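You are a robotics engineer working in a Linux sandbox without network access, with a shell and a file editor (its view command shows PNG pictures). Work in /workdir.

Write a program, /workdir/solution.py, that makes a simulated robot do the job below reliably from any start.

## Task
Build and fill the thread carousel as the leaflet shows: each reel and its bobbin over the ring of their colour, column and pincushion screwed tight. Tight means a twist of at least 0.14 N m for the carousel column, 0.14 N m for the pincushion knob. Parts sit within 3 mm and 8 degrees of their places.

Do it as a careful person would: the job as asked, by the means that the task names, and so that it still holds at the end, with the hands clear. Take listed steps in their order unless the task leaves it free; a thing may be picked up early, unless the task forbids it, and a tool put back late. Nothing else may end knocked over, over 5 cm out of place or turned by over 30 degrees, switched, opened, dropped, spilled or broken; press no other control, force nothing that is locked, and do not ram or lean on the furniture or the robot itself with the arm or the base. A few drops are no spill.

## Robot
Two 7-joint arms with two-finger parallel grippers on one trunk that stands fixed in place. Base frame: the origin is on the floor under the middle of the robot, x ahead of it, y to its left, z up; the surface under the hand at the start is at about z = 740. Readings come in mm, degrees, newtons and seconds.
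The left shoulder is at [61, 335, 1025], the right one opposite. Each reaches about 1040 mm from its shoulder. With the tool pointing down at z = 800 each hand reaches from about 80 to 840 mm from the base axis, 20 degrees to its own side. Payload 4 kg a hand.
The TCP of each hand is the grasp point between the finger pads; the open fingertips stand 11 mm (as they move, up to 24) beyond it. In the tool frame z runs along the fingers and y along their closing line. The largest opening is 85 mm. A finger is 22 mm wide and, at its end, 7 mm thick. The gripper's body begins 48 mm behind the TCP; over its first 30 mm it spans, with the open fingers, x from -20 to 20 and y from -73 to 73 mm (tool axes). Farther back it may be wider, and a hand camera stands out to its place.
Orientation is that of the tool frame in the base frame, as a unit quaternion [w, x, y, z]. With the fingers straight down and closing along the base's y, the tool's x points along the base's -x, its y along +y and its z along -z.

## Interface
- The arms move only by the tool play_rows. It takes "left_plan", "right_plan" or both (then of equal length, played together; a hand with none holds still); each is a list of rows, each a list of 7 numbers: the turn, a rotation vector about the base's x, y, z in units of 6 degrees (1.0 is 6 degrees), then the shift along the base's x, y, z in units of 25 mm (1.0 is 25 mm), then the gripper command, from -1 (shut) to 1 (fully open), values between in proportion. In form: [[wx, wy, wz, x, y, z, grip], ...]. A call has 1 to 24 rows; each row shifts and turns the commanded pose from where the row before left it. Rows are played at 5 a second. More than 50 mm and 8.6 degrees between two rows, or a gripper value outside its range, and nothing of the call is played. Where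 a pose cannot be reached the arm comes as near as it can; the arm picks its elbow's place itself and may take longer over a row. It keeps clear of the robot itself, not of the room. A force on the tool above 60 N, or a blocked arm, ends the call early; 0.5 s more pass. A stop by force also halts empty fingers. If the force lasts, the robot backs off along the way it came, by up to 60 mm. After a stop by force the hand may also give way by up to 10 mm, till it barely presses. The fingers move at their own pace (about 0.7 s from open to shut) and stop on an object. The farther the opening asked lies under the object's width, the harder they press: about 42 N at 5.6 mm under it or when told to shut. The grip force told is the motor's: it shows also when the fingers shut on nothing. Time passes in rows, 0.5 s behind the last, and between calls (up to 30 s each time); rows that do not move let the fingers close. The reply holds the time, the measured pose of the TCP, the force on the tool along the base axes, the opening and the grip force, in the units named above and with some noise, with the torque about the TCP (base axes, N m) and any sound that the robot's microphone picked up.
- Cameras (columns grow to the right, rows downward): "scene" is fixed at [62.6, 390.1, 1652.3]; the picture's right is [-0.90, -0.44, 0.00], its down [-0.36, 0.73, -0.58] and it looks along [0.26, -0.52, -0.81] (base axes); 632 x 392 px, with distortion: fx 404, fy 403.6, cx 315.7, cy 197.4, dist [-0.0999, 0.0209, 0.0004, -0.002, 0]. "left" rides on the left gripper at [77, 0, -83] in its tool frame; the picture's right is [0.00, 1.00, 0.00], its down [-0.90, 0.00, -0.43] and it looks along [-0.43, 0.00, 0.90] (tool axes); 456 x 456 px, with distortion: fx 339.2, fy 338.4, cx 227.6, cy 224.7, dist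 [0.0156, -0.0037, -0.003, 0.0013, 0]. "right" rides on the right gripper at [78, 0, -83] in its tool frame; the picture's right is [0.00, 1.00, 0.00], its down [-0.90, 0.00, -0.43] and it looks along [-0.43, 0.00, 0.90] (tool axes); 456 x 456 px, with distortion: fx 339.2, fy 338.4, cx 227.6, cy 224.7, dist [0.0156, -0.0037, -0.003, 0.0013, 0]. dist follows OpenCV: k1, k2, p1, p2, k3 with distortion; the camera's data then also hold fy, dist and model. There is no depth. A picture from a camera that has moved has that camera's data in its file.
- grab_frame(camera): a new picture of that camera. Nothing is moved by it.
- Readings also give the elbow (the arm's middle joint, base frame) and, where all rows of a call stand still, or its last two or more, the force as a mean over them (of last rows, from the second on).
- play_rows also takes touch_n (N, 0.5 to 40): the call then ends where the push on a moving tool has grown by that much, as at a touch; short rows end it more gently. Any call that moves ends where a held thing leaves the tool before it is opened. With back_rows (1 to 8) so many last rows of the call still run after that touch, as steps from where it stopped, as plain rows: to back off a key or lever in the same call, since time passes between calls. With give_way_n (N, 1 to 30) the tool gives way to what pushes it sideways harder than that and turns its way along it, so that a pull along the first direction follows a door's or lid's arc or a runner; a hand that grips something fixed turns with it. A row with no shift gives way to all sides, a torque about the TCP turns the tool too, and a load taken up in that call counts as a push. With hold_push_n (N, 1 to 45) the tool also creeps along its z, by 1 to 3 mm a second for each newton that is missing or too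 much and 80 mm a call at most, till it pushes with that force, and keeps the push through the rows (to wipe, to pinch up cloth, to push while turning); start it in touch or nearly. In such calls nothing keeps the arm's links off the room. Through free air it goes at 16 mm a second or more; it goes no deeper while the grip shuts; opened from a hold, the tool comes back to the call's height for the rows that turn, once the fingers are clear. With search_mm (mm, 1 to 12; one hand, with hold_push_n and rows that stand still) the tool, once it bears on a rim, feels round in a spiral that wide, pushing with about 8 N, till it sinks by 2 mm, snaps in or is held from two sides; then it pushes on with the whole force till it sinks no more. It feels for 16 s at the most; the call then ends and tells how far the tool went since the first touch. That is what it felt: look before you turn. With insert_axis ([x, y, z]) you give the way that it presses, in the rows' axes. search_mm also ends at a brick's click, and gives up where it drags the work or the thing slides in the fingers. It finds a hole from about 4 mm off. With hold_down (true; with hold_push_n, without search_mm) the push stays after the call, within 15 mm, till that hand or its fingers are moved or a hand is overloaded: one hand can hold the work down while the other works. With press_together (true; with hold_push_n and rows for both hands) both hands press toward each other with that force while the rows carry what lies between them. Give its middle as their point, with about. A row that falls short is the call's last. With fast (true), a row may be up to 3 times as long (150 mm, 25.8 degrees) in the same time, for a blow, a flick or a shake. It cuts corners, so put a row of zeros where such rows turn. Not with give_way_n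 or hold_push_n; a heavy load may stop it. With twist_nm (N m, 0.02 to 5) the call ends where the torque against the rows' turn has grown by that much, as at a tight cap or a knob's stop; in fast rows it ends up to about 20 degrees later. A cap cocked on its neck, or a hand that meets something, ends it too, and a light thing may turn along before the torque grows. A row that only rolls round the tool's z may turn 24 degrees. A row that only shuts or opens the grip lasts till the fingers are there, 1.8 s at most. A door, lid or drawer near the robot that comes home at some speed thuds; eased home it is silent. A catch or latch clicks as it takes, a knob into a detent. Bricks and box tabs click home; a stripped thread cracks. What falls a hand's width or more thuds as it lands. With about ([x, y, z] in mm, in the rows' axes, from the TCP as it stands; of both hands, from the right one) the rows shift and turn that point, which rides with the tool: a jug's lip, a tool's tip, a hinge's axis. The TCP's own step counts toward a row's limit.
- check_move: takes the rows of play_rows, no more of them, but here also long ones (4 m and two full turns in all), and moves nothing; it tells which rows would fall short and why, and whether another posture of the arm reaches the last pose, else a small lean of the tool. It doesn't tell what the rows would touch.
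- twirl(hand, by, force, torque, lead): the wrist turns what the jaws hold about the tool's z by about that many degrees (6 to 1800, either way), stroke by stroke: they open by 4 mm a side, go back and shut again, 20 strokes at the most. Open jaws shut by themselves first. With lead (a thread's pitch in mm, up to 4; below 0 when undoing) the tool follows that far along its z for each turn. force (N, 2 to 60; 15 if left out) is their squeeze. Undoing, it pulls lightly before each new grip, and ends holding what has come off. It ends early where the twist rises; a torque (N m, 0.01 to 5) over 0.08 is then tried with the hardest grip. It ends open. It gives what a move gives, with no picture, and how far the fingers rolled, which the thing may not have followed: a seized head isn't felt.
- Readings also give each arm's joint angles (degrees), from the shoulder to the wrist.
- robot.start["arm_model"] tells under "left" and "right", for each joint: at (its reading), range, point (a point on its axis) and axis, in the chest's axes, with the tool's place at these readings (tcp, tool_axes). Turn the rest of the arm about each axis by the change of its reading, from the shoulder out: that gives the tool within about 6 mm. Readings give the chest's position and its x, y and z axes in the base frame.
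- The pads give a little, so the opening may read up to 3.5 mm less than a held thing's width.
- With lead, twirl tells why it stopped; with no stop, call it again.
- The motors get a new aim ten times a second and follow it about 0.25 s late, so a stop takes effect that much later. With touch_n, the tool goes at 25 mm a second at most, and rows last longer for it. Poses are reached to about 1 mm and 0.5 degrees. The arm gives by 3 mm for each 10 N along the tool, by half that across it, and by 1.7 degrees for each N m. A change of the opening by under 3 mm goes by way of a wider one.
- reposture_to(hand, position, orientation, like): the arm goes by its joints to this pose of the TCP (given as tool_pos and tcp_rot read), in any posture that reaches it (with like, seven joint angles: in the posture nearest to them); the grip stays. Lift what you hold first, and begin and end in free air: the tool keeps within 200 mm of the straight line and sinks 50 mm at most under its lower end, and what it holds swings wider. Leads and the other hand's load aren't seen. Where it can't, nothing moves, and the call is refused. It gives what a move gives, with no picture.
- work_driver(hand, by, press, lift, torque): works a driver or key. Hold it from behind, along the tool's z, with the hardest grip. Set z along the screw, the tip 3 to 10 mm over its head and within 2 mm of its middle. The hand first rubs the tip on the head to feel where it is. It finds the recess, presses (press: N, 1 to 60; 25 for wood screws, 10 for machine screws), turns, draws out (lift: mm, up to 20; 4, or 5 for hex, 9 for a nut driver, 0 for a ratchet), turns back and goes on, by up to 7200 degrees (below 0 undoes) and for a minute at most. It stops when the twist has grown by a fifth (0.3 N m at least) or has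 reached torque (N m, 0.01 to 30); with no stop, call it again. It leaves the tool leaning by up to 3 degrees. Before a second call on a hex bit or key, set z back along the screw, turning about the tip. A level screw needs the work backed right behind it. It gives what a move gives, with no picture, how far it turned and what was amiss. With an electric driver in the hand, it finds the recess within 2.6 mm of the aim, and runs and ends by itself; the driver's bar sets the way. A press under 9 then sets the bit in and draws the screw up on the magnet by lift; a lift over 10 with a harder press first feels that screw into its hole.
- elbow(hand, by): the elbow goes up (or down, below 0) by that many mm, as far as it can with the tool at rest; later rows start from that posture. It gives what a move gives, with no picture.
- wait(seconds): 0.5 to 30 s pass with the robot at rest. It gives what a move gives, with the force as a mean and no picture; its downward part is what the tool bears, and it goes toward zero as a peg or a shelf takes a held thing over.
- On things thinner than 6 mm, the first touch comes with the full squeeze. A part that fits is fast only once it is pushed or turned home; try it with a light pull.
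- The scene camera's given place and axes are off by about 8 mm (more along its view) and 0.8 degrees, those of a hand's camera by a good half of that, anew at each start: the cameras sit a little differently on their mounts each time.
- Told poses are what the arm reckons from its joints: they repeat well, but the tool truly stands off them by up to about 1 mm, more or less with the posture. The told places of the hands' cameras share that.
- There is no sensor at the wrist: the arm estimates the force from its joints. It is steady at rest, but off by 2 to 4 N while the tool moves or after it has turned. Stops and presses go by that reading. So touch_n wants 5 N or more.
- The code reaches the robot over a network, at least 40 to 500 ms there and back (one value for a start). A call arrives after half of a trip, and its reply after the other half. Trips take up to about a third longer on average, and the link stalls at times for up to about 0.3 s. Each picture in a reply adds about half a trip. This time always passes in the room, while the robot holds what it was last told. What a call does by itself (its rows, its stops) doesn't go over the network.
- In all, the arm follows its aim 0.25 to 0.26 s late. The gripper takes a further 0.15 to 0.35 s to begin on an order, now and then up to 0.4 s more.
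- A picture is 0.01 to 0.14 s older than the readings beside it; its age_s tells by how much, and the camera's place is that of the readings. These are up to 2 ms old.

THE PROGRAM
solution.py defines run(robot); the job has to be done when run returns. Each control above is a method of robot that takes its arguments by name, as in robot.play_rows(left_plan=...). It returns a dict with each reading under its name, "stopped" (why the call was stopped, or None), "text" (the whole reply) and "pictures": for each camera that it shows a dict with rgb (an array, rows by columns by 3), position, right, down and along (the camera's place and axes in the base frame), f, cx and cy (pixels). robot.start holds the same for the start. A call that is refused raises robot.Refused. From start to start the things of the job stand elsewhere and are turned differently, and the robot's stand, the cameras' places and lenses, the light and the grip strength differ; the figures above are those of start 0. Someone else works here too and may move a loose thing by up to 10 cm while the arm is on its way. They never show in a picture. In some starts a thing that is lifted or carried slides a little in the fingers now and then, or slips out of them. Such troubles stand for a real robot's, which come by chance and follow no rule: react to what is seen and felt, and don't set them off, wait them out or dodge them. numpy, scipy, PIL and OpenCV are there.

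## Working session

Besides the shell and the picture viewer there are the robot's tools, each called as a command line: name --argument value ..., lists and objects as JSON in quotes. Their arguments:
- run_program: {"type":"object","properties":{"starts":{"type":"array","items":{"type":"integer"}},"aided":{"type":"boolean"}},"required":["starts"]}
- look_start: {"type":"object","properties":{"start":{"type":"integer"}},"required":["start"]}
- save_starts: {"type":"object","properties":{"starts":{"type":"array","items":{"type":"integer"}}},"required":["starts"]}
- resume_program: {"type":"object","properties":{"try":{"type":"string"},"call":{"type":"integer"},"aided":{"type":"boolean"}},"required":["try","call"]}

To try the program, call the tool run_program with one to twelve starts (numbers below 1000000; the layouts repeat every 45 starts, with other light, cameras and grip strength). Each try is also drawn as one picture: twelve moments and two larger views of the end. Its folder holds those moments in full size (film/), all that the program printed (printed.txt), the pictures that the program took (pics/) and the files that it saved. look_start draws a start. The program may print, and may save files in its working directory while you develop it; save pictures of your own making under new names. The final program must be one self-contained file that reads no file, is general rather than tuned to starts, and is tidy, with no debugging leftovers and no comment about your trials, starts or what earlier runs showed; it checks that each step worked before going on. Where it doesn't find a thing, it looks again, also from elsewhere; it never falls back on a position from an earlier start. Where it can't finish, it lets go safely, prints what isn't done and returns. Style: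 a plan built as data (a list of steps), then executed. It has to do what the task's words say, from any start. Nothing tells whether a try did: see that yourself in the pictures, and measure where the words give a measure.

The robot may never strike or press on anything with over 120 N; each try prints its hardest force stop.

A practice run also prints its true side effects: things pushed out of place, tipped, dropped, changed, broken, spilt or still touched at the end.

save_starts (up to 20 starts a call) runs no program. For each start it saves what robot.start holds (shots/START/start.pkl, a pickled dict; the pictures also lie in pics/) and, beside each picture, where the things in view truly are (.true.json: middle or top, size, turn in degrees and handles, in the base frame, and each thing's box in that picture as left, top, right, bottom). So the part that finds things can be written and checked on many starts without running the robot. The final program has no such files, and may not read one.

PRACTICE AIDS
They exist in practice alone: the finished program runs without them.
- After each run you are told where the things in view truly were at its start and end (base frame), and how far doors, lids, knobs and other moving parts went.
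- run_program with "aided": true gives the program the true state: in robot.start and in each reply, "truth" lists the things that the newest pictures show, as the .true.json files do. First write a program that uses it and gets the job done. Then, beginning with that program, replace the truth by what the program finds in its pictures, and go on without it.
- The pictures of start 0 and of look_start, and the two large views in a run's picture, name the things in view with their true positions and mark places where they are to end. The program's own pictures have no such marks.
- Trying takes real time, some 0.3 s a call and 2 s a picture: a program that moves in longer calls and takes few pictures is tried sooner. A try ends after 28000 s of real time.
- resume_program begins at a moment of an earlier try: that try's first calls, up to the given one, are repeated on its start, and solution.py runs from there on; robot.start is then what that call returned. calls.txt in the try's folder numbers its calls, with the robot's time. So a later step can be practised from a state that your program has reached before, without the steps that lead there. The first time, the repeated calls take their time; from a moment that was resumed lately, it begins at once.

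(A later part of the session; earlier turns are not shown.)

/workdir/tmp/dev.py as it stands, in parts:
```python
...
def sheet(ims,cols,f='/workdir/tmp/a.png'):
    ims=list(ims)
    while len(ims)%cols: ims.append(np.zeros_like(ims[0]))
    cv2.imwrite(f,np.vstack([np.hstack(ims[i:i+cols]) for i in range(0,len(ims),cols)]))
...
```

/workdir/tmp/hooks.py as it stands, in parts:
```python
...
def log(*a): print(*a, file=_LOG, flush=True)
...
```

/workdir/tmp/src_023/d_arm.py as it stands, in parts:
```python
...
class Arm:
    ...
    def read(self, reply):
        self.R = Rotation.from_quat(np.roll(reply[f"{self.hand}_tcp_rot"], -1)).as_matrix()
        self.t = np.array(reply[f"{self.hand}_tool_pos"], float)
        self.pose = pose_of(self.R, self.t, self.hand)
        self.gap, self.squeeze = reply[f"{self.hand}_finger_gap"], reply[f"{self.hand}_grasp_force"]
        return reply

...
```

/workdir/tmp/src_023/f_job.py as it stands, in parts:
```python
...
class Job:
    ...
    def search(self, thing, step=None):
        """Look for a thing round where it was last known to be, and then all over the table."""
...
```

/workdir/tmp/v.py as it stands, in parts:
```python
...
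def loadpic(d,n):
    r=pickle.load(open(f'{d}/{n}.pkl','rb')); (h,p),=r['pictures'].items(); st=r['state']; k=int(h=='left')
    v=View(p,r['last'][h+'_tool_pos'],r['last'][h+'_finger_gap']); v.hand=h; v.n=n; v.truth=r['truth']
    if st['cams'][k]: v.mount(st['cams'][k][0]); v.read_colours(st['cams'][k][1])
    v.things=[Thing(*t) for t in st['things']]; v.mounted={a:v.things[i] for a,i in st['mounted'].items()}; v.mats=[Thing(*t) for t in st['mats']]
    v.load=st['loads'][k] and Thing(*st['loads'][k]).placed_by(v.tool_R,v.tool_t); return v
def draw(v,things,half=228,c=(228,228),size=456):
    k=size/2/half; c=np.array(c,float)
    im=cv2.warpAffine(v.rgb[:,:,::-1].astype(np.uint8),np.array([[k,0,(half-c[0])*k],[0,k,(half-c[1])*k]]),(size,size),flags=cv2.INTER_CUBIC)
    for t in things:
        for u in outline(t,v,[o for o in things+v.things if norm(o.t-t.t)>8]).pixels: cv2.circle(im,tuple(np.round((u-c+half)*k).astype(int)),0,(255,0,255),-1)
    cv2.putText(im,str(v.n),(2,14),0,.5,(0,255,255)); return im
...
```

```bash
cd /workdir; cat > tmp/lg.py <<'EOF'
"""lg.py rundir from to [a]: compact log between call numbers; a = all calls"""
import sys,re
d,a,b=sys.argv[1],int(sys.argv[2]),int(sys.argv[3]); n=0; al=len(sys.argv)>4
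for l in open(f'/workdir/runs/{d}/log.txt'):
    m=re.match(r'    #(\d+)',l)
    if m: n=int(m[1])
    if a<=n<=b:
        if m and not al and not re.search(r"stopped|check|touch_n|hold_push|twirl",l): continue
        l=re.sub(r"\s+"," ",l.replace(", 'insert_axis': [0, 0, -1]",'').replace('play_ ','').replace('-> None','')).replace('. ',' ').replace('(1 is at the shoulder)','').replace('[ ','[').replace("'",'')
        l=re.sub(r'^ choose \(<[^>]*>[^)]*\)',' choose',l); l=re.sub(r'cpu 0\.\d','',l); l=re.sub(r'(grip \(<[^>]*>), \[.*\]\)',r'\1)',l); l=re.sub(r' Tz \S+','',l)
        print(l[:230])
EOF
python3 tmp/lg.py 023_start192 341 430 | head -50; ls runs/023_start192/*.pkl | sed 's/.*\///;s/.pkl//' | sort -n | tr '\n' ' '; python3 tmp/v.py runs/023_start192 151 154 158 302 321 324
```

```text
 update (<column [499.2 211 761.4] tilt 90.0 s 0.75>, column, (v342), 14)  
 choose -> ([right cost 13.6 pick [426.3 230.6 778.3 -6.2 -23.2 -15 ] 1.2 place [453.5 213.6 823.3 57.2 33 -60 ] 3.4], False) cpu 2.1 
 update (<column [499.5 211.5 761.4] tilt 90.0 s 0.81>, column, (v342, v345), 5) cpu 1.4 
 choose -> ([right cost 13.2 pick [426.6 231 778.3 -6.2 -23.2 -14.9] 0.8 place [453.5 213.6 823.3 57.2 33 -60 ] 3.4], False) cpu 2.1 
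 #348 794s r {touch_n: 7} n6 [426.2, 230.7, 779.0] F [0.1, 0.2, -0.9] g 35.5 0.1 
 grip (<column [499.5 211.5 761.4] tilt 90.0 s 0.81>) <column [62.2 -0 46.7] tilt 113.8 s 0.81>  
 #350 797s r {touch_n: 14} n5 [426.7, 230.6, 799.7] F [0.4, -0.3, -2.5] g 27.5 22.3 
 check_load ((v353)) <column [62.2 -0 46.7] tilt 113.8 s 0.81>[-52.4 0 -23.1]  
 #355 805s r {touch_n: 5} n4 [453.3, 212.7, 818.8] F [0.0, 0.2, 0.8] g 27.5 21.7 
 choose -> ([left cost 0.2 pick [444.5 228 829.9 0.1 0.3 0 ] 0.0 place [581.8 -62.9 882.7 0 -0 0 ] 0.1], True)  
 update (<column [479.7 190.2 761.4] tilt 90.0 s 0.74>, column, (v363), 14)  
 choose -> ([left cost 10.6 pick [440.6 262.1 772.1 -43.9 -23.9 118.5] 3.1 place [545 159 829.6 -40 0 -90 ] 2.4], False) cpu 1.3 
 update (<column [479.7 189.7 763.6] tilt 91.0 s 0.66>, column, (v363, v367), 5) cpu 1.7 
 choose -> ([left cost 10.3 pick [441 262 773 -44.9 -24.1 118.2] 2.7 place [545 159 829.6 -40 0 -90 ] 2.5], False) cpu 1.3 
 #370 843s l {touch_n: 7} n6 [441.1, 262.3, 773.6] F [-0.7, 0.0, 0.0] g 34.9 0.0 
 grip (<column [479.7 189.7 763.6] tilt 91.0 s 0.66>) <column [-44 0 70.1] tilt 139.9 s 0.66>  
 #372 846s l {touch_n: 14} n5 [440.7, 261.5, 793.4] F [0.8, -0.5, -2.5] g 27.5 22.1 
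 check_load ((v376)) <column [-44 0 70.1] tilt 139.9 s 0.66>[36.9 -0 -43.8]  
 #378 857s l {touch_n: 5} n3 [544.8, 160.4, 825.7] F [-0.8, -1.1, 1.6] g 27.5 21.5 
 choose -> ([left cost 0.9 pick [544.8 148.9 830.5 0.1 -0.2 -60 ] 0.4 place [581.8 -62.9 882.7 0 -0 -75 ] 0.3], True)  
 update (<column [545.1 196.1 761.4] tilt 90.0 s 0.71>, column, (v384), 14) cpu 1.0 
 choose -> ([left cost 11.2 pick [546.6 115.8 777.9 50 0.9 91 ] 4.4 place [461.5 228.2 828.1 0 40 -0 ] 1.3], False) cpu 2.1 
 update (<column [545.7 195.8 761.4] tilt 90.0 s 0.75>, column, (v384, v387), 5) cpu 1.2 
 choose -> ([left cost 10.9 pick [547.3 115.5 777.9 50 1 91.1] 4.0 place [461 224 828.1 10.4 38.6 -15 ] 1.4], False) cpu 1.8 
 #390 883s l {touch_n: 7} n5 [547.2, 115.8, 778.3] F [-1.3, 1.3, -0.7] g 35.2 0.1 
 grip (<column [545.7 195.8 761.4] tilt 90.0 s 0.75>) <column [38.9 -0 72 ] tilt 139.6 s 0.75>  
 #392 886s l {touch_n: 14} n5 [547.2, 115.3, 799.0] F [1.3, -1.8, -1.8] g 28.2 21.5 
 check_load ((v395)) <column [61.3 -0.2 41.2] tilt 111.0 s 0.51>[-53.5 0.2 -20.5]  
 #400 902s l {touch_n: 6} n8 [546.6, 116.2, 778.1] F [0.4, 0.0, 1.8] g 27.5 21.9 stopped in row 8 (left hand): TOUCH 
 recover (<column [545.7 195.8 761.4] tilt 90.0 s 0.75>)  
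 choose -> ([right cost 11.0 pick [547.3 115.5 777.9 50 1 91.1] 3.9 place [453.3 159.9 828.1 -28.3 -28.3 135 ] 1.6], False) cpu 2.3 
 update (<column [543.4 205.3 761.4] tilt 90.0 s 0.71>, column, (v408), 14)  
 choose -> ([right cost 10.2 pick [545.3 126.1 775.2 50 1.2 91.3] 3.4 place [455.2 158 827.1 -28.3 -28.3 135 ] 1.6], False) cpu 1.3 
 update (<column [544.2 205.1 761.4] tilt 90.0 s 0.73>, column, (v408, v411), 5) cpu 1.3 
 choose -> ([right cost 9.8 pick [545.6 129.7 772 50 0.9 91 ] 3.0 place [457.5 155.7 823.2 -28.3 -28.3 135 ] 1.6], False) cpu 1.2 
 #414 936s r {touch_n: 7} n6 [545.7, 129.1, 772.4] F [-0.4, 0.6, 0.7] g 34.9 0.1 
 grip (<column [544.2 205.1 761.4] tilt 90.0 s 0.73>) <column [40.1 -0 65.2] tilt 139.8 s 0.73>  
 #416 939s r {touch_n: 14} n5 [545.9, 129.0, 792.5] F [-1.1, -2.2, -0.9] g 27.5 21.8 
 check_load ((v419)) <column [63.7 0.8 34.6] tilt 112.4 s 0.55>[-53 -0.5 -21.9]  
 #421 947s r {touch_n: 5} n3 [459.3, 153.5, 815.5] F [0.1, -1.8, 1.2] g 27.5 22.2 
 recover (<column [464.5 148.5 743.3] tilt 0.4 s 0.55>)  
4 6 8 10 12 14 16 18 21 23 25 27 29 31 33 35 39 42 50 53 58 63 66 69 72 80 85 89 92 108 111 116 118 120 122 124 126 128 130 133 135 137 139 141 143 145 147 151 154 158 163 166 170 172 174 176 178 180 182 184 187 189 191 193 195 197 199 201 205 208 213 216 220 222 224 226 228 230 232 234 237 239 241 243 245 247 249 251 255 260 263 267 269 271 273 275 277 279 281 284 286 288 290 292 294 296 298 302 305 313 321 324 342 345 353 363 367 376 384 387 395 408 411 419 
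```

View /workdir/tmp/a.png

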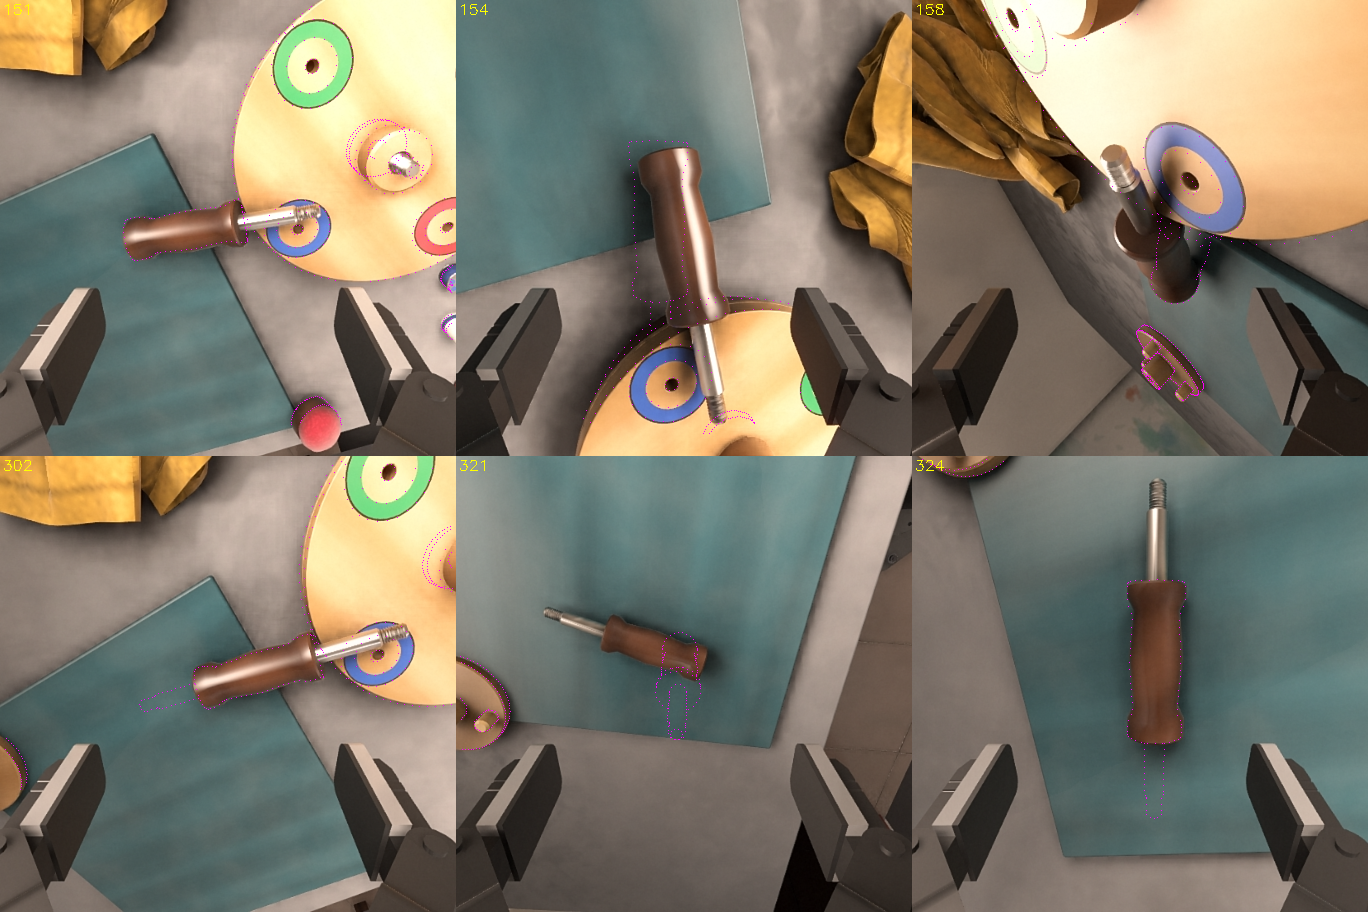

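```bash
cd /workdir; grep -n '^== red peg' runs/023_start200/log.txt; awk '/^== red peg/{f=1} f' runs/023_start200/log.txt | grep -m1 '#'; python3 tmp/lg.py 023_start200 190 490 | awk '/^== red peg/{f=1} f' | head -75
```

```text
207:== red peg after call 192 at 490s
    #193 496s play_ l  n17 [330.1, 503.1, 1039.3] F [0.6, 0.4, -0.3] Tz -0.04 g 14.1 0.2  
== red peg after call 192 at 490s 
 choose -> ([right cost 2.2 pick [658.2 -153.3 830.2 -0 -13.9 0 ] 0.2 place [614 187 849.2 9.9 -9.9 45 ] 1.1], True)  
 update (<peg [659.5 -154.1 748.6] tilt 0.1 s 1.05>, red peg, (v198), 14) ERR [0.5 -1.1 -0.4] tilt 0/0  
 choose -> ([right cost 2.2 pick [658.9 -155.2 830.2 12.1 -6.9 60 ] 0.4 place [614 187 849.2 9.9 -9.9 45 ] 0.9], True)  
 update (<peg [659.6 -154.3 748.6] tilt 0.1 s 1.15>, red peg, (v198, v201), 5) ERR [0.7 -1.3 -0.4] tilt 0/0  
 choose -> ([right cost 2.0 pick [659.1 -155.4 830.2 12.1 -6.9 60 ] 0.3 place [614 187 849.2 9.9 -9.9 45 ] 0.9], True)  
 #204 513s r {touch_n: 7} n7 [659.3, -155.9, 830.6] F [-0.3, -0.4, 0.1] g 14.1 0.1 
 grip (<peg [659.6 -154.3 748.6] tilt 0.1 s 1.15>) <peg [-18.6 0 80.3] tilt 165.8 s 1.15>  
 #206 516s r {touch_n: 14} n5 [659.9, -156.5, 851.4] F [-0.1, 0.3, -1.6] g 5.5 40.5 
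 #208 519s r n23 [658.6, -156.5, 993.7] F [-1.1, -0.4, 1.0] g 0.0 34.7 stopped in row 7 (right hand): the held thing left the tool 
 recover (<peg [660 -154.5 910.4] tilt 0.4 s 1.15>)  
 search (<peg [742.9 -199.5 745.6] tilt 89.1 s 0.96>, red peg) cpu 1.6 
 ! choose (<peg [742.9 -199.5 745.6] tilt 89.1 s 0.96>, red peg) Mishap(there is no way to take the peg) 
 recover (<peg [742.9 -199.5 745.6] tilt 89.1 s 0.96>)  
 search (<peg [742.9 -201.7 743 ] tilt 90.0 s 0.93>, red peg) cpu 1.6 
 choose -> ([right cost 37.0 pick [721.9 -177.8 765 0 0 -48.7] 13.1 place [593 188 819.8 0 -90 0 ] 10.4], True)  
 follow_carousel ((v231, v234), red peg) -> True <large tier [607.3 125 764.4] tilt 0.1 s 1.04>[0 0.1] spin -98.6  
 update (<peg [739.3 -199.4 743 ] tilt 90.0 s 1.09>, red peg, (v237), 14) ERR [-4.3 0.3 -5 ] tilt 90/97  
 choose -> ([right cost 36.8 pick [720 -178.7 765 -0 -0 -47.1] 14.5 place [594.6 186.3 823.3 0 -90 0 ] 10.5], True)  
 update (<peg [744.6 -200.2 746.8] tilt 94.6 s 0.80>, red peg, (v237, v240), 5) ERR [-0.8 -2.5 -4.6] tilt 95/97  
 choose -> ([right cost 40.8 pick [720.3 -177.2 766.2 -3.2 -3.3 -43.5] 16.9 place [594.6 186.3 819.8 0 -90 0 ] 10.5], True) cpu 1.1 
 #243 591s r {touch_n: 7} n3 [720.1, -177.6, 767.7] F [-0.6, -0.5, -0.9] g 13.7 0.0 
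 grip (<peg [744.6 -200.2 746.8] tilt 94.6 s 0.80>) <peg [-52.3 -0 23.5] tilt 90.0 s 0.80>  
 #245 595s r {touch_n: 14} n5 [720.2, -177.4, 787.5] F [0.0, 0.2, -1.4] g 5.1 40.8 
 #251 607s r {touch_n: 6} n7 [593.4, 186.6, 830.6] F [0.8, 0.5, -0.4] g 5.1 40.4 stopped in row 7 (right hand): TOUCH 
 #252 610s r {hold_push_n: 8} n10 [593.6, 186.4, 830.2] F [0.5, 1.1, 7.9] g 5.1 40.4 
 insert (right, red peg, [0 0 0.]) -> False off [0.8 0.3 10.4]  
 #259 623s r {touch_n: 6} n7 [720.8, -177.6, 767.3] F [1.2, -2.8, 1.6] g 5.1 40.7 stopped in row 7 (right hand): TOUCH 
 recover (<peg [683.8 -142.7 740.1] tilt 85.4 s 0.80>)  
 choose -> ([right cost 43.1 pick [733.9 -190.1 767.7 -3.2 -3.3 136.5] 25.8 place [594.6 186.3 838.6 -0 -90 180 ] 7.9], True)  
 follow_carousel ((v267, v271), red peg) -> True <large tier [608.4 125.2 764.4] tilt 0.1 s 1.04>[0 0.1] spin -98.3  
 update (<peg [744.4 -201.7 743 ] tilt 90.0 s 1.15>, red peg, (v274), 14) ERR [-0.7 -3.6 -6 ] tilt 90/98  
 choose -> ([right cost 15.8 pick [725.6 -185.9 765 -0 -0 139.9] 2.8 place [437.9 184.4 765 0 0.7 -90.7] 2.5], False) cpu 1.7 
 update (<peg [743.6 -202.9 740.2] tilt 84.9 s 0.86>, red peg, (v274, v277), 5) ERR [-0.1 -3.5 -5 ] tilt 85/98  
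 ! choose (<peg [743.6 -202.9 740.2] tilt 84.9 s 0.86>, red peg, right) Mishap(there is no way to take the peg) 
 recover (<peg [743.6 -202.9 740.2] tilt 84.9 s 0.86>)  
 search (<peg [744.4 -200.9 743 ] tilt 90.0 s 0.85>, red peg) cpu 2.0 
 choose -> ([right cost 24.2 pick [734.8 -192.1 765 0 0 137.3] 6.8 place [595.4 186.6 838.6 -0 -90 180 ] 7.9], True)  
 follow_carousel ((v290, v294), red peg) -> True <large tier [608.8 125.1 764.4] tilt 0.1 s 1.04>[0 0.1] spin -98.4  
 update (<peg [744.1 -201.4 743 ] tilt 90.0 s 1.13>, red peg, (v297), 14) ERR [-0.9 -3.2 -6 ] tilt 90/98  
 choose -> ([right cost 20.7 pick [734.2 -193.1 765 -0 -0 139.6] 3.5 place [595.8 186.5 838.7 -0 -90 180 ] 7.9], True)  
 update (<peg [745.4 -200.4 743 ] tilt 90.0 s 0.87>, red peg, (v297, v300), 5) ERR [-0.3 -3.1 -6 ] tilt 90/98  
 choose -> ([right cost 20.3 pick [735.3 -192.3 765 -0 -0 141.2] 3.1 place [595.8 186.5 838.7 -0 -90 180 ] 7.9], True)  
 #303 725s r {touch_n: 7} n3 [735.8, -192.1, 771.1] F [1.9, -1.3, 1.8] g 14.4 0.0 stopped in row 3 (right hand): TOUCH 
 ! grip (<peg [745.4 -200.4 743 ] tilt 90.0 s 0.87>) Mishap(the fingers met something on the way to the peg) 
 recover (<peg [745.4 -200.4 743 ] tilt 90.0 s 0.87>)  
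 choose -> ([right cost 20.6 pick [735.3 -192.3 765 -0 -0 141.2] 3.5 place [595.8 186.5 838.7 -0 -90 180 ] 7.9], True)  
 follow_carousel ((v312, v316), red peg) -> True <large tier [608.3 125.8 764.4] tilt 0.1 s 1.04>[0 0.1] spin -98.1 cpu 1.1 
 update (<peg [744.4 -201.5 743 ] tilt 90.0 s 1.15>, red peg, (v319), 14) ERR [-0.6 -3.3 -6 ] tilt 90/98  
 choose -> ([right cost 20.9 pick [734.5 -193.1 765 -0 -0 139.6] 3.8 place [595 187.2 838.7 -0 -90 180 ] 7.9], True)  
 update (<peg [745.6 -200.2 743 ] tilt 90.0 s 0.87>, red peg, (v319, v322), 5) ERR [-0.1 -2.9 -6 ] tilt 90/98 cpu 1.0 
 choose -> ([right cost 20.4 pick [735.5 -192.1 765 -0 -0 141.2] 3.2 place [595 187.2 838.7 -0 -90 180 ] 7.9], True)  
 #325 774s r {touch_n: 7} n3 [736.6, -191.8, 770.9] F [1.7, 2.6, 0.4] g 14.4 0.2 stopped in row 3 (right hand): TOUCH 
 ! grip (<peg [745.6 -200.2 743 ] tilt 90.0 s 0.87>) Mishap(the fingers met something on the way to the peg) 
 recover (<peg [745.6 -200.2 743 ] tilt 90.0 s 0.87>)  
 choose -> ([right cost 20.7 pick [735.5 -192.1 765 -0 -0 141.2] 3.6 place [595 187.2 838.7 -0 -90 180 ] 7.9], True)  
 follow_carousel ((v334, v338), red peg) -> True <large tier [608.2 126 764.4] tilt 0.1 s 1.04>[0 0.1] spin -98.1 cpu 1.2 
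 update (<peg [744.8 -201.6 743 ] tilt 90.0 s 1.14>, red peg, (v341), 14) ERR [-0.2 -3.3 -6 ] tilt 90/98  
 choose -> ([right cost 21.3 pick [734.9 -193.1 765 0 0 139.6] 4.1 place [595 187.3 838.7 -0 -90 180 ] 7.9], True)  
 update (<peg [745.9 -200.5 743 ] tilt 90.0 s 0.89>, red peg, (v341, v344), 5) ERR [0.3 -3.1 -6 ] tilt 90/98 cpu 1.2 
 choose -> ([right cost 20.8 pick [735.8 -192.3 765 -0 -0 141 ] 3.6 place [595 187.3 838.7 -0 -90 180 ] 7.9], True)  
 #347 823s r {touch_n: 7} n3 [736.0, -192.3, 765.5] F [0.6, -0.1, 2.3] g 14.1 0.0 
 grip (<peg [745.9 -200.5 743 ] tilt 90.0 s 0.89>) <peg [71.6 0 22.2] tilt 89.8 s 0.89>  
 #349 826s r {touch_n: 14} n5 [735.6, -192.4, 785.0] F [-0.7, -0.6, -1.1] g 5.1 40.2 
 #355 839s r {touch_n: 6} n7 [596.0, 187.1, 850.6] F [-0.3, 0.0, -1.1] g 5.1 40.8 stopped in row 6 (right hand): TOUCH 
 #356 842s r {hold_push_n: 8} n10 [597.0, 187.3, 849.2] F [0.3, 0.0, 8.0] g 5.1 40.5 
 insert (right, red peg, [0 0 0.]) -> False off [3.2 -0.1 10.3]  
 #363 856s r {touch_n: 6} n7 [735.8, -191.6, 765.3] F [-1.0, -0.6, 3.8] g 5.1 40.6 
 recover (<peg [680.6 -147.7 743 ] tilt 90.0 s 0.89>)  
 choose -> ([right cost 36.2 pick [735.8 -192.3 765 -0 -0 141 ] 4.0 place [595 187.3 838.7 -0 -90 180 ] 22.9], True)  
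 follow_carousel ((v372, v376), red peg) -> True <large tier [608.9 125 764.4] tilt 0.1 s 1.04>[-0 0.1] spin -95.7 cpu 1.0 
 update (<peg [743.3 -203.6 743 ] tilt 90.0 s 1.14>, red peg, (v379), 14) ERR [0.3 -3.4 -5 ] tilt 90/97  
 choose -> ([right cost 43.0 pick [722.8 -179.2 765 0 0 -50 ] 4.1 place [593 186.7 819.8 0 -90 0 ] 25.5], True) cpu 1.0 
 update (<peg [743.5 -203.3 743 ] tilt 90.0 s 0.86>, red peg, (v379, v382), 5) ERR [0.3 -3.3 -5 ] tilt 90/97  
 choose -> ([right cost 42.3 pick [722.9 -179.1 765 0 0 -49.6] 3.4 place [593 186.7 819.8 0 -90 0 ] 25.5], True)  
```

```bash
cd /workdir; python3 tmp/lg.py 023_start196 30 210 | grep -v '^<' | head -42
```

```text
 search (<washer [241.8 -344.8 746.6] tilt 18.9 s 1.25>, washer)  
 choose -> ([right cost 16.8 pick [244.3 -340.1 769.9 -12.5 10.5 14.4] 7.4 place [406.9 -133.9 775.1 -60 0 -90 ] 6.5], False) cpu 1.6 
 update (<washer [241.2 -344.9 745.7] tilt 23.6 s 1.14>, washer, (v37), 14) ERR [0.2 0 -1.1] tilt 24/24  
 choose -> ([right cost 15.6 pick [247.9 -349 769.5 14.4 41 -10.7] 1.6 place [406.9 -136.3 781 -24 -0 -90 ] 3.3], False) cpu 1.7 
 update (<washer [241.7 -345.4 746.7] tilt 24.3 s 1.09>, washer, (v37, v40), 5) ERR [0.7 -0.4 -0.1] tilt 24/24  
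 choose -> ([right cost 16.4 pick [241.1 -351 771.6 23.4 20.1 -25.6] 2.4 place [406.9 -132.5 776.1 -40 0 -90 ] 4.8], False) cpu 1.6 
 update (<washer [241.7 -345.4 746.7] tilt 24.1 s 1.13>, washer, (v37, v40, v43), 5) ERR [0.7 -0.4 -0.2] tilt 24/24  
 choose -> ([right cost 16.5 pick [241.1 -351 771.6 23.2 20.4 -25.2] 2.4 place [406.9 -132.5 776.1 -40 0 -90 ] 4.8], False) cpu 1.6 
 #46 112s r {touch_n: 7} n3 [241.2, -350.7, 772.2] F [2.6, 0.3, -0.2] g 40.3 0.1 
 grip (<washer [241.7 -345.4 746.7] tilt 24.1 s 1.13>) <washer [10.6 0 24 ] tilt 130.0 s 1.13>  
 #48 115s r {touch_n: 14} n5 [241.0, -350.7, 791.9] F [-0.9, -0.8, 0.2] g 31.1 43.7 
 check_load ((v51)) <washer [6.4 -0.1 33.1] tilt 123.3 s 1.05>[-47.9 1 -31.4] ERR [0.7 -2.8 -9.6] tilt 97/89  
 #53 123s r {touch_n: 5} n3 [407.3, -132.4, 785.0] F [0.5, 0.1, 1.3] g 31.1 43.8 
 choose -> ([left cost 9.9 pick [406.9 -152.2 781.9 -0.1 0 -90.4] 0.5 place [326.9 -151.7 785.8 -0 -0 -90 ] 0.4], False) cpu 3.5 
 update (<washer [397.7 -150.5 760.9] tilt 90.1 s 0.89>, washer, (v60), 14) ERR [-2.2 0.9 -4.1] tilt 90/90  
 choose -> ([left cost 9.9 pick [397.8 -146.7 781.9 -0.1 0 -91.1] 0.5 place [326.9 -151.7 785.8 -0 -0 -90 ] 0.4], False) cpu 3.6 
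 update (<washer [399.3 -149.8 760.9] tilt 90.1 s 0.83>, washer, (v60, v63), 5) ERR [-0.5 1.5 -4.1] tilt 90/90  
 choose -> ([left cost 9.2 pick [399.5 -146.1 781.9 -0.1 0 -93.4] 0.1 place [326.9 -151.7 785.8 -0 -0 -90 ] 0.0], False) cpu 3.7 
 #66 159s l {touch_n: 7} n6 [399.1, -146.6, 782.2] F [-0.7, -0.7, 0.5] g 40.0 0.0 
 grip (<washer [399.3 -149.8 760.9] tilt 90.1 s 0.83>) <washer [3.1 -0 22.1] tilt 90.1 s 0.83>  
 #68 162s l {touch_n: 14} n5 [399.3, -146.8, 802.8] F [1.3, -0.2, -1.1] g 31.7 43.9 
 check_load ((v71)) <washer [3.1 -0 22.1] tilt 90.1 s 0.83>[-57.3 0 -0.1] ERR [-0.6 2.3 -3.7] tilt 90/89  
 #73 167s l {touch_n: 5} n3 [326.4, -152.6, 782.9] F [0.2, -0.4, 0.2] g 31.7 43.2 
 choose -> ([left cost 9.1 pick [326.3 -152.1 781.8 -0.2 0 -90.1] 0.0 place [326.9 -151.7 785.8 -0 -0 -90 ] 0.0], False) cpu 2.7 
 update (<washer [324.7 -156.9 760.8] tilt 90.2 s 0.93>, washer, (v79), 14) ERR [-2.4 0.4 -4.2] tilt 90/90  
 choose -> ([left cost 9.9 pick [324.6 -153.2 781.8 -0.2 -0 -88.4] 0.4 place [326.9 -151.7 785.8 -0 -0 -90 ] 0.4], False) cpu 2.6 
 update (<washer [326.7 -155.5 760.8] tilt 90.2 s 0.78>, washer, (v79, v82), 5) ERR [-0.3 1.9 -4.2] tilt 90/90  
 choose -> ([left cost 9.1 pick [326.6 -151.7 781.8 -0.2 -0 -88.5] 0.0 place [326.9 -151.7 785.8 -0 -0 -90 ] 0.0], False) cpu 2.5 
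 #85 191s l {touch_n: 7} n6 [326.3, -151.4, 781.7] F [0.7, -0.1, 0.9] g 39.6 0.0 
 grip (<washer [326.7 -155.5 760.8] tilt 90.2 s 0.78>) <washer [3.9 -0 21.2] tilt 90.0 s 0.78>  
 #87 194s l {touch_n: 14} n5 [326.9, -151.5, 802.3] F [-0.1, -0.3, -1.2] g 31.1 43.7 
 check_load ((v90)) <washer [3.9 -0 21.2] tilt 90.0 s 0.78>[-57.3 0 0 ] ERR [-0.6 1.8 -5 ] tilt 90/90  
 #92 199s l {touch_n: 5} n3 [325.9, -150.8, 781.8] F [0.0, 0.1, 1.2] g 31.1 44.8 
 choose -> ([left cost 9.1 pick [326 -151 781.6 -0 -0 -89.8] 0.0 place [326.9 -151.7 785.8 -0 -0 -90 ] 0.0], False) cpu 2.5 
 update (<washer [323.8 -156 760.6] tilt 90.0 s 0.93>, washer, (v98), 14) ERR [-2.2 0.4 -4.4] tilt 90/90  
 choose -> ([left cost 9.9 pick [323.8 -152.3 781.6 -0 -0 -89.8] 0.4 place [326.9 -151.7 785.8 -0 -0 -90 ] 0.4], False) cpu 2.7 
 update (<washer [325.9 -154.3 760.6] tilt 90.0 s 0.78>, washer, (v98, v101), 5) ERR [-0.1 2 -4.4] tilt 90/90  
 choose -> ([left cost 9.1 pick [326 -150.6 781.6 -0 0 -91 ] 0.0 place [326.9 -151.7 785.8 -0 -0 -90 ] 0.0], False) cpu 2.6 
 #104 223s l {touch_n: 7} n6 [326.9, -150.2, 781.5] F [0.7, 0.0, 0.5] g 39.6 0.1 
 grip (<washer [325.9 -154.3 760.6] tilt 90.0 s 0.78>) <washer [4.1 -0 20.9] tilt 89.8 s 0.78>  
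 #106 226s l {touch_n: 14} n5 [326.7, -150.5, 801.1] F [0.4, 0.4, 0.6] g 31.1 43.8 
 check_load ((v109)) <washer [4.1 -0 20.9] tilt 89.8 s 0.78>[-57.3 0 0.2] ERR [-0.2 2.2 -4.5] tilt 90/90  
```

```bash
cd /workdir; python3 tmp/lg.py 023_start196 0 34 | cut -c1-150; python3 - <<'EOF'
exec(open('/workdir/tmp/v.py').read().split("if __name__")[0])
ims=[]
for d,n,half in (('196',37,228),('196',60,100),('200',237,228),('200',240,228),('200',297,228),('200',300,228)):
    v=loadpic('runs/023_start'+d,n); ims.append(draw(v,v.things,half))
sheet(ims,3)
EOF
```

```text
<rack [510.4 -223.5 748.6] tilt 0.0 s 0.91> 
<peg [511.5 -132.5 748.6] tilt 0.8 s 1.08> 
<peg [510.5 -193.3 748.5] tilt 0.2 s 1.10> 
<peg [510.3 -253.6 748.5] tilt 0.3 s 1.09> 
<peg [509.7 -313.4 748.8] tilt 0.0 s 1.03> 
<foot [438.4 40.4 740 ] tilt 0.0 s 1.06> 
<large tier [315.5 354.9 748.8] tilt 0.0 s 1.18> 
<small tier [255.4 145.9 748.8] tilt 0.0 s 1.06> 
<column [496.5 244.8 748.8] tilt 0.0 s 0.87> 
<green reel [434.8 -226.9 748.9] tilt 0.0 s 1.02> 
<blue reel [362.1 -439.7 740 ] tilt 0.0 s 0.97> 
<red reel [276.1 -268.9 748.9] tilt 0.0 s 1.12> 
<yellow reel [604 15.2 740 ] tilt 0.0 s 1.07> 
<knob [521.4 342 748.8] tilt 0.0 s 1.13> 
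<green bobbin [215.5 -274.1 740 ] tilt 0.0 s 0.66> 
<blue bobbin [576.5 -272.2 740 ] tilt 0.0 s 0.86> 
<red bobbin [302.2 -387.1 740 ] tilt 0.0 s 0.90> 
<yellow bobbin [395.5 -352.2 745.6] tilt 37.1 s 0.74> 
<washer [240.3 -344.9 744 ] tilt 18.6 s 1.12> 
<thimble [516.3 -422.1 740 ] tilt 0.0 s 1.06> 
<thimble [223.3 -49 740 ] tilt 0.0 s 0.88> 
<thimble [327 17.3 740 ] tilt 0.0 s 0.83> 
== washer after call 28 at 49s 
 ! choose (<washer [240.3 -344.9 744 ] tilt 18.6 s 1.12>, washer) Mishap(there is no way to take the washer) 
 recover (<washer [240.3 -344.9 744 ] tilt 18.6 s 1.12>)  
 search (<washer [241.8 -344.8 746.6] tilt 18.9 s 1.25>, washer)  
 choose -> ([right cost 16.8 pick [244.3 -340.1 769.9 -12.5 10.5 14.4] 7.4 place [406.9 -133.9 775.1 -60 0 -90 ] 6.5], False) cpu 1.6 
```

View /workdir/tmp/a.png

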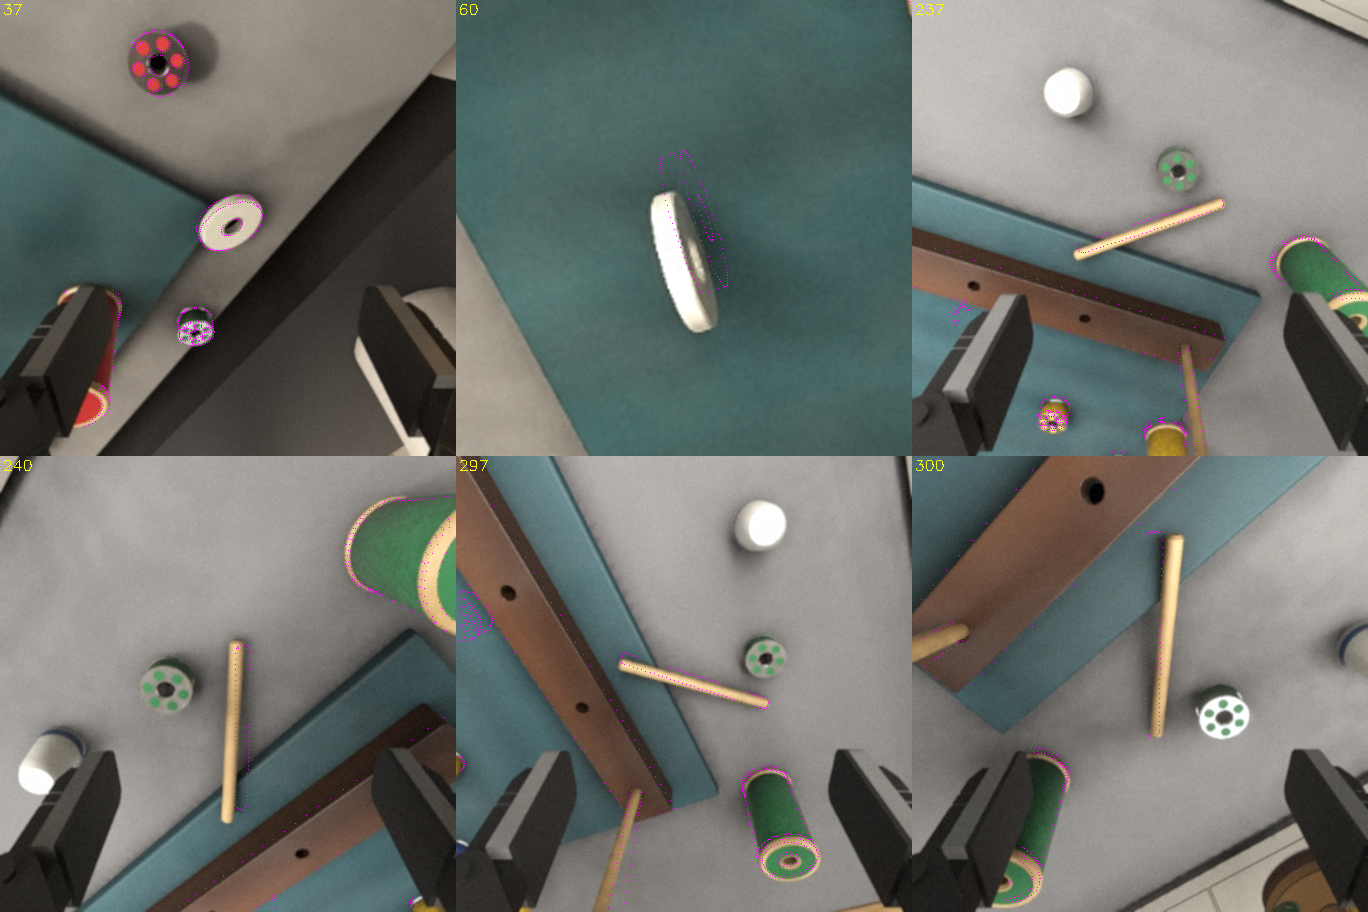

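```bash
cd /workdir; for d in runs/023_*; do echo "$d: $(grep -c '^<' $d/log.txt) things; low: $(grep '^<' $d/log.txt | awk '{s=$NF; sub(">","",s); if (s<0.66) print $0}' | tr '\n' ' ') inserts $(grep -c 'insert (.*True' $d/log.txt)/$(grep -c 'insert (' $d/log.txt) seatedFalse $(grep -c 'is_seated.*False' $d/log.txt) findcar $(grep -c 'find_carousel' $d/log.txt)"; done; grep -h "check \[" runs/023_*/log.txt | cut -c1-260; grep -H "insert (.*False\|is_seated.*False\|catch.*False" runs/023_*/log.txt | sed 's/runs.023_start//;s/.log.txt//' | cut -c1-150
```

```text
runs/023_start181: 22 things; low:  inserts 23/28 seatedFalse 5 findcar 0
runs/023_start183: 22 things; low:  inserts 20/24 seatedFalse 0 findcar 0
runs/023_start186: 22 things; low:  inserts 20/21 seatedFalse 1 findcar 0
runs/023_start189: 22 things; low: <green bobbin [509.8 -39.2 750.1] tilt 90.0 s 0.58>  inserts 21/23 seatedFalse 0 findcar 0
runs/023_start192: 22 things; low:  inserts 2/2 seatedFalse 0 findcar 0
runs/023_start194: 22 things; low:  inserts 21/22 seatedFalse 1 findcar 0
runs/023_start196: 22 things; low:  inserts 0/0 seatedFalse 0 findcar 0
runs/023_start200: 20 things; low:  inserts 5/12 seatedFalse 0 findcar 0
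runs/023_start208: 22 things; low:  inserts 21/23 seatedFalse 2 findcar 1
runs/023_start211: 22 things; low:  inserts 21/21 seatedFalse 1 findcar 0
runs/023_start215: 22 things; low:  inserts 20/26 seatedFalse 0 findcar 0
runs/023_start217: 22 things; low:  inserts 21/25 seatedFalse 1 findcar 0
    #330 check ['left hand would fall short: row 16 (row 16: joint 1, 6 at its end (1 is at the shoulder); short by 5.0 mm and 12.0 degrees; another posture of the arm reaches the last pose)']
    #331 check ['left hand would fall short: row 16 (row 16: joint 1, 6 at its end (1 is at the shoulder); short by 17.0 mm and 9.0 degrees; another posture of the arm reaches the last pose)']
181:  insert (right, yellow peg, [0. 0. 0.]) -> False off [2.  0.8 8.7] cpu 0.0
181:  insert (right, yellow peg, [0. 0. 0.]) -> False off [ 0.5  0.3 12.4] cpu 0.0
181:  insert (right, yellow peg, [0. 0. 0.]) -> False off [ 1.1  0.5 12.4] cpu 0.0
181:  insert (right, yellow peg, [1.2 0.  0. ]) -> False off [ 5.1  1.9 12.2] cpu 0.0
181:  insert (right, yellow peg, [0. 0. 0.]) -> False off [ 1.7  1.3 12.6] cpu 0.0
181:  is_seated (right, <green bobbin [693.6  99.1 838.3] tilt 0.8 s 0.87>, green bobbin) -> False  ERR [1.6 0.1 5. ] tilt 1/0 cpu 1.3
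181:  is_seated (left, <blue bobbin [646.1 171.4 853.4] tilt 0.5 s 0.53>, blue bobbin) -> False  ERR [  1.1   3.4 -13.9] tilt 1/0 cpu 0.7
181:  is_seated (left, <thimble [609.4 131.  878.6] tilt 0.7 s 0.96>, third thimble) -> False  cpu 1.6
181:  is_seated (left, <thimble [609.7 129.9 878.4] tilt 0.4 s 0.94>, third thimble) -> False  cpu 1.6
181:  is_seated (left, <thimble [609.  130.5 878.1] tilt 0.6 s 0.91>, third thimble) -> False  cpu 1.5
183:  insert (right, green peg, [0. 0. 0.]) -> False off [0.2 1.4 8.3] cpu 0.0
183:  insert (right, blue peg, [0. 0. 0.]) -> False off [1.8 1.5 8.6] cpu 0.0
183:  insert (right, blue peg, [0. 0. 0.]) -> False off [1.6 0.1 8.9] cpu 0.0
183:  insert (right, blue peg, [1.2 0.  0. ]) -> False off [2.4 0.4 8.9] cpu 0.0
186:  insert (right, yellow peg, [0. 0. 0.]) -> False off [1.2 1.5 7.1] cpu 0.0
186:  is_seated (right, <yellow bobbin [579.1 -62.3 832.7] tilt 0.5 s 0.55>, yellow bobbin) -> False  ERR [ 2.2 -1.3 -0.6] tilt 1/0 cpu 1.0
189:  insert (left, yellow bobbin, [0. 0. 0.]) -> False off [ 1.6 -0.7 15.4] cpu 0.0
194:  insert (right, blue peg, [0. 0. 0.]) -> False off [1.4 1.2 8.6] cpu 0.0
194:  is_seated (right, <yellow bobbin [558.5  14.9 835.4] tilt 0.4 s 0.88>, yellow bobbin) -> False  ERR [ 0.6 -0.   2.2] tilt 0/0 cpu 1.4
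200:  insert (right, red peg, [0. 0. 0.]) -> False off [ 0.8  0.3 10.4] cpu 0.0
200:  insert (right, red peg, [0. 0. 0.]) -> False off [ 3.2 -0.1 10.3] cpu 0.0
200:  insert (right, red peg, [0. 0. 0.]) -> False off [ 1.1  0.1 11.4] cpu 0.0
200:  insert (right, red peg, [0. 0. 0.]) -> False off [ 0.1 -1.  11.5] cpu 0.0
200:  insert (right, red peg, [1.2 0.  0. ]) -> False off [ 1.6  0.7 11.4] cpu 0.0
200:  insert (right, red peg, [0. 0. 0.]) -> False off [ 1.8  1.  10.8] cpu 0.0
200:  insert (right, red peg, [0. 0. 0.]) -> False off [ 1.1  0.9 10.7] cpu 0.0
208:  insert (right, green peg, [0. 0. 0.]) -> False off [1.  1.3 7.5] cpu 0.0
208:  insert (right, blue peg, [0. 0. 0.]) -> False off [1.1 1.  8.3] cpu 0.0
208:  is_seated (right, <thimble [392.    2.9 877.6] tilt 0.8 s 0.21>, first thimble) -> False  cpu 1.3
208:  is_seated (left, <thimble [405.1 -37.7 878. ] tilt 0.6 s 0.98>, third thimble) -> False  cpu 1.6
211:  is_seated (left, <thimble [562.1 213.7 876.7] tilt 0.8 s 0.91>, third thimble) -> False  cpu 1.5
215:  insert (right, first thimble, [0. 0. 0.]) -> False off [ 0.3  0.6 23.3] cpu 0.0
215:  insert (right, first thimble, [0. 0. 0.]) -> False off [ 0.8  0.2 23.6] cpu 0.0
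215:  insert (right, first thimble, [1.2 0.  0. ]) -> False off [ 1.3  0.4 28.4] cpu 0.0
215:  insert (right, first thimble, [-1.2  0.   0. ]) -> False off [-0.3  1.1 28.2] cpu 0.0
215:  insert (right, first thimble, [0.  1.2 0. ]) -> False off [ 0.4  0.8 15.2] cpu 0.0
215:  insert (right, first thimble, [ 0.  -1.2  0. ]) -> False off [-1.5  0.2 14.4] cpu 0.0
217:  insert (right, blue peg, [0. 0. 0.]) -> False off [-0.   0.4  8.1] cpu 0.0
217:  insert (right, blue peg, [0. 0. 0.]) -> False off [-0.1  1.3  7.9] cpu 0.0
217:  insert (right, blue peg, [1.2 0.  0. ]) -> False off [1.8 0.4 8. ] cpu 0.0
217:  insert (right, red peg, [0. 0. 0.]) -> False off [2.1 1.  8.3] cpu 0.0
217:  is_seated (right, <thimble [460.5 -58.8 882.1] tilt 0.1 s 0.64>, third thimble) -> False  cpu 1.2
```

```bash
cd /workdir; python3 tmp/lg.py 023_start200 252 257 a; for s in 181:"yellow peg" 189:"yellow bobbin" 186:"yellow bobbin" 215:"first thimble"; do echo "--- $s"; awk "/^== ${s#*:}/{f=1} f" runs/023_start${s%%:*}/log.txt | grep -m1 -B14 recover | grep -v choose | head -9| cut -c1-200; done
```

```text
 #252 610s r {hold_push_n: 8} n10 [593.6, 186.4, 830.2] F [0.5, 1.1, 7.9] g 5.1 40.4 
 insert (right, red peg, [0 0 0.]) -> False off [0.8 0.3 10.4]  
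 #254 611s r n2 [593.7, 186.2, 839.1] F [-0.3, 0.2, -1.8] g 5.1 40.7 
 #255 612s r n1 [593.8, 186.2, 839.0] F [0.1, 0.2, -1.1] g 5.1 40.6 
 #257 619s r n24 [720.1, -177.1, 944.0] F [-1.1, -0.5, 0.0] g 5.1 40.6 
--- 181:yellow peg
    #203 488s play_ r  n10 [622.4, 45.9, 884.5] F [0.8, 1.3, -1.9] Tz -0.11 g 5.2 40.6  
  follow_carousel ((v201, v204), yellow peg) -> True <large tier [632.4 106.7 764.5] tilt 0.2 s 1.06>[0.1 0.1] spin -8.4 cpu 1.0
    #205 490s play_ r  n2 [623.1, 45.0, 871.5] F [-1.8, -2.3, 1.4] Tz 0.07 g 5.2 40.4  
    #206 492s play_ r {'touch_n': 6} n7 [625.1, 46.0, 858.8] F [-0.2, 0.2, 1.1] Tz -0.16 g 5.2 40.6 stopped in row 7 (right hand): TOUCH 
    #207 495s play_ r {'hold_push_n': 8, 'insert_axis': [0, 0, -1]} n10 [624.7, 45.9, 858.3] F [0.5, -0.6, 7.4] Tz -0.19 g 5.2 40.3  
  insert (right, yellow peg, [0. 0. 0.]) -> False off [2.  0.8 8.7] cpu 0.0
    #209 498s play_ r  n11 [622.0, 44.9, 876.2] F [1.2, 0.4, -0.6] Tz -0.03 g 5.2 40.3  
    #210 499s play_ r  n1 [621.7, 45.0, 875.7] F [1.2, 1.3, -1.7] Tz -0.01 g 5.2 40.1  
    #212 503s play_ r  n14 [658.3, -213.9, 878.6] F [3.1, 1.4, -2.8] Tz -0.23 g 5.2 40.1  
--- 189:yellow bobbin
  check_load ((v664, v667)) -> None <yellow bobbin [-7.2  0.  32.5] tilt 180.0 s 0.88>[ -0.   -0.  -57.3] ERR [-0.5  0.3 -0.8] tilt 0/1 cpu 0.4
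  follow_carousel ((v664, v667), yellow bobbin) -> True <peg [679.   56.1 767.8] tilt 0.7 s 0.60>[ 0.3 -0.6] spin 54.0 cpu 2.8
    #668 1636s play_ l  n3 [684.1, 50.8, 895.7] F [-0.7, -0.8, 0.0] Tz 0.14 g 20.4 36.8  
    #669 1639s play_ l {'touch_n': 6} n9 [684.6, 49.1, 881.3] F [0.2, 2.0, 0.3] Tz -0.38 g 20.4 37.0 stopped in row 7 (left hand): TOUCH 
    #670 1642s play_ l {'hold_push_n': 8, 'insert_axis': [0, 0, -1]} n10 [685.6, 49.6, 880.4] F [-0.2, 1.9, 7.9] Tz -0.29 g 20.4 36.4  
  insert (left, yellow bobbin, [0. 0. 0.]) -> False off [ 1.6 -0.7 15.4] cpu 0.0
    #672 1645s play_ l  n11 [677.5, 48.0, 916.8] F [-1.9, 2.2, 0.3] Tz -0.34 g 20.4 36.6  
    #673 1646s play_ l  n1 [677.4, 47.9, 916.8] F [-1.9, 2.2, 0.1] Tz -0.37 g 20.4 36.8  
    #675 1650s play_ l  n12 [683.0, 51.7, 889.7] F [0.5, 0.7, -2.0] Tz -0.22 g 20.4 37.0  
--- 186:yellow bobbin
    #414 995s play_ r  n13 [329.9, -502.7, 1039.8] F [1.5, -0.5, 4.1] Tz -0.24 g 27.6 0.0  
    #415 997s repos r  n0 [329.8, -502.8, 1039.8] F [1.1, -0.4, 4.5] Tz -0.18 g 27.6 0.1  
    #417 1003s play_ l  n19 [577.9, -56.2, 901.5] F [1.6, -0.8, 0.7] Tz 0.07 g 28.0 0.1  
    #418 1004s play_ l  n1 [577.7, -56.0, 901.4] F [2.6, -1.5, -0.4] Tz 0.11 g 85.2 0.1  
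  update (<yellow bobbin [576.6 -60.1 832.4] tilt 0.6 s 0.61>, yellow bobbin, (v419), 14) -> None  ERR [-0.4  0.9 -0.9] tilt 1/0 cpu 0.7
    #421 1008s play_ l  n2 [576.6, -59.9, 890.0] F [1.8, 0.2, 0.3] Tz 0.08 g 85.2 0.1  
  update (<yellow bobbin [570.2 -67.  779.2] tilt 0.0 s 0.70>, yellow bobbin, (v419, v422), 5) -> None  cpu 1.1
    #424 1028s play_ l  n18 [568.6, -71.1, 869.4] F [-2.9, 0.4, 47.9] Tz 0.2 g 85.6 0.9  
    #425 1034s play_ l  n24 [350.1, 448.5, 1005.7] F [3.0, -1.3, 0.2] Tz 0.18 g 85.2 0.0  
--- 215:first thimble
    #492 1125s play_ l  n2 [424.5, 103.3, 805.3] F [-0.8, 0.1, 1.1] Tz -0.03 g 27.3 0.1  
    #493 1127s play_ l {'touch_n': 7} n6 [424.8, 101.6, 776.6] F [2.0, -1.2, -0.3] Tz -0.02 g 27.3 0.1  
    #494 1128s play_ l  n1 [424.7, 101.6, 776.6] F [1.3, -0.4, -0.3] Tz -0.03 g 19.1 19.2  
  grip (<thimble [419.3 105.7 749.3] tilt 0.0 s 1.08>, [left cost 1.7 pick [425.  102.4 776.7   3.5   6.1 -30. ] 0.0 place [503.9 -39.6 904.9   1.8   6.8 -15. ] 0.7]) -> None <thimble [-3.3  0.  27.9]
    #495 1129s play_ l {'touch_n': 14} n5 [425.9, 101.2, 797.0] F [-1.3, -0.2, -0.2] Tz 0.05 g 19.1 19.2  
    #497 1133s play_ l  n16 [500.9, -45.2, 950.6] F [-1.1, -0.4, 8.7] Tz 0.03 g 19.1 19.4  
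    #500 1137s play_ l  n13 [502.7, -38.3, 939.8] F [1.0, -0.2, 0.2] Tz 0.01 g 18.7 18.7  
    #501 1138s play_ l  n1 [502.6, -38.4, 939.9] F [2.5, -0.5, -1.0] Tz -0.01 g 18.7 18.2  
    #503 1142s play_ l  n14 [425.3, 102.0, 820.4] F [-1.6, 0.1, -0.9] Tz 0.02 g 18.7 17.8  
```

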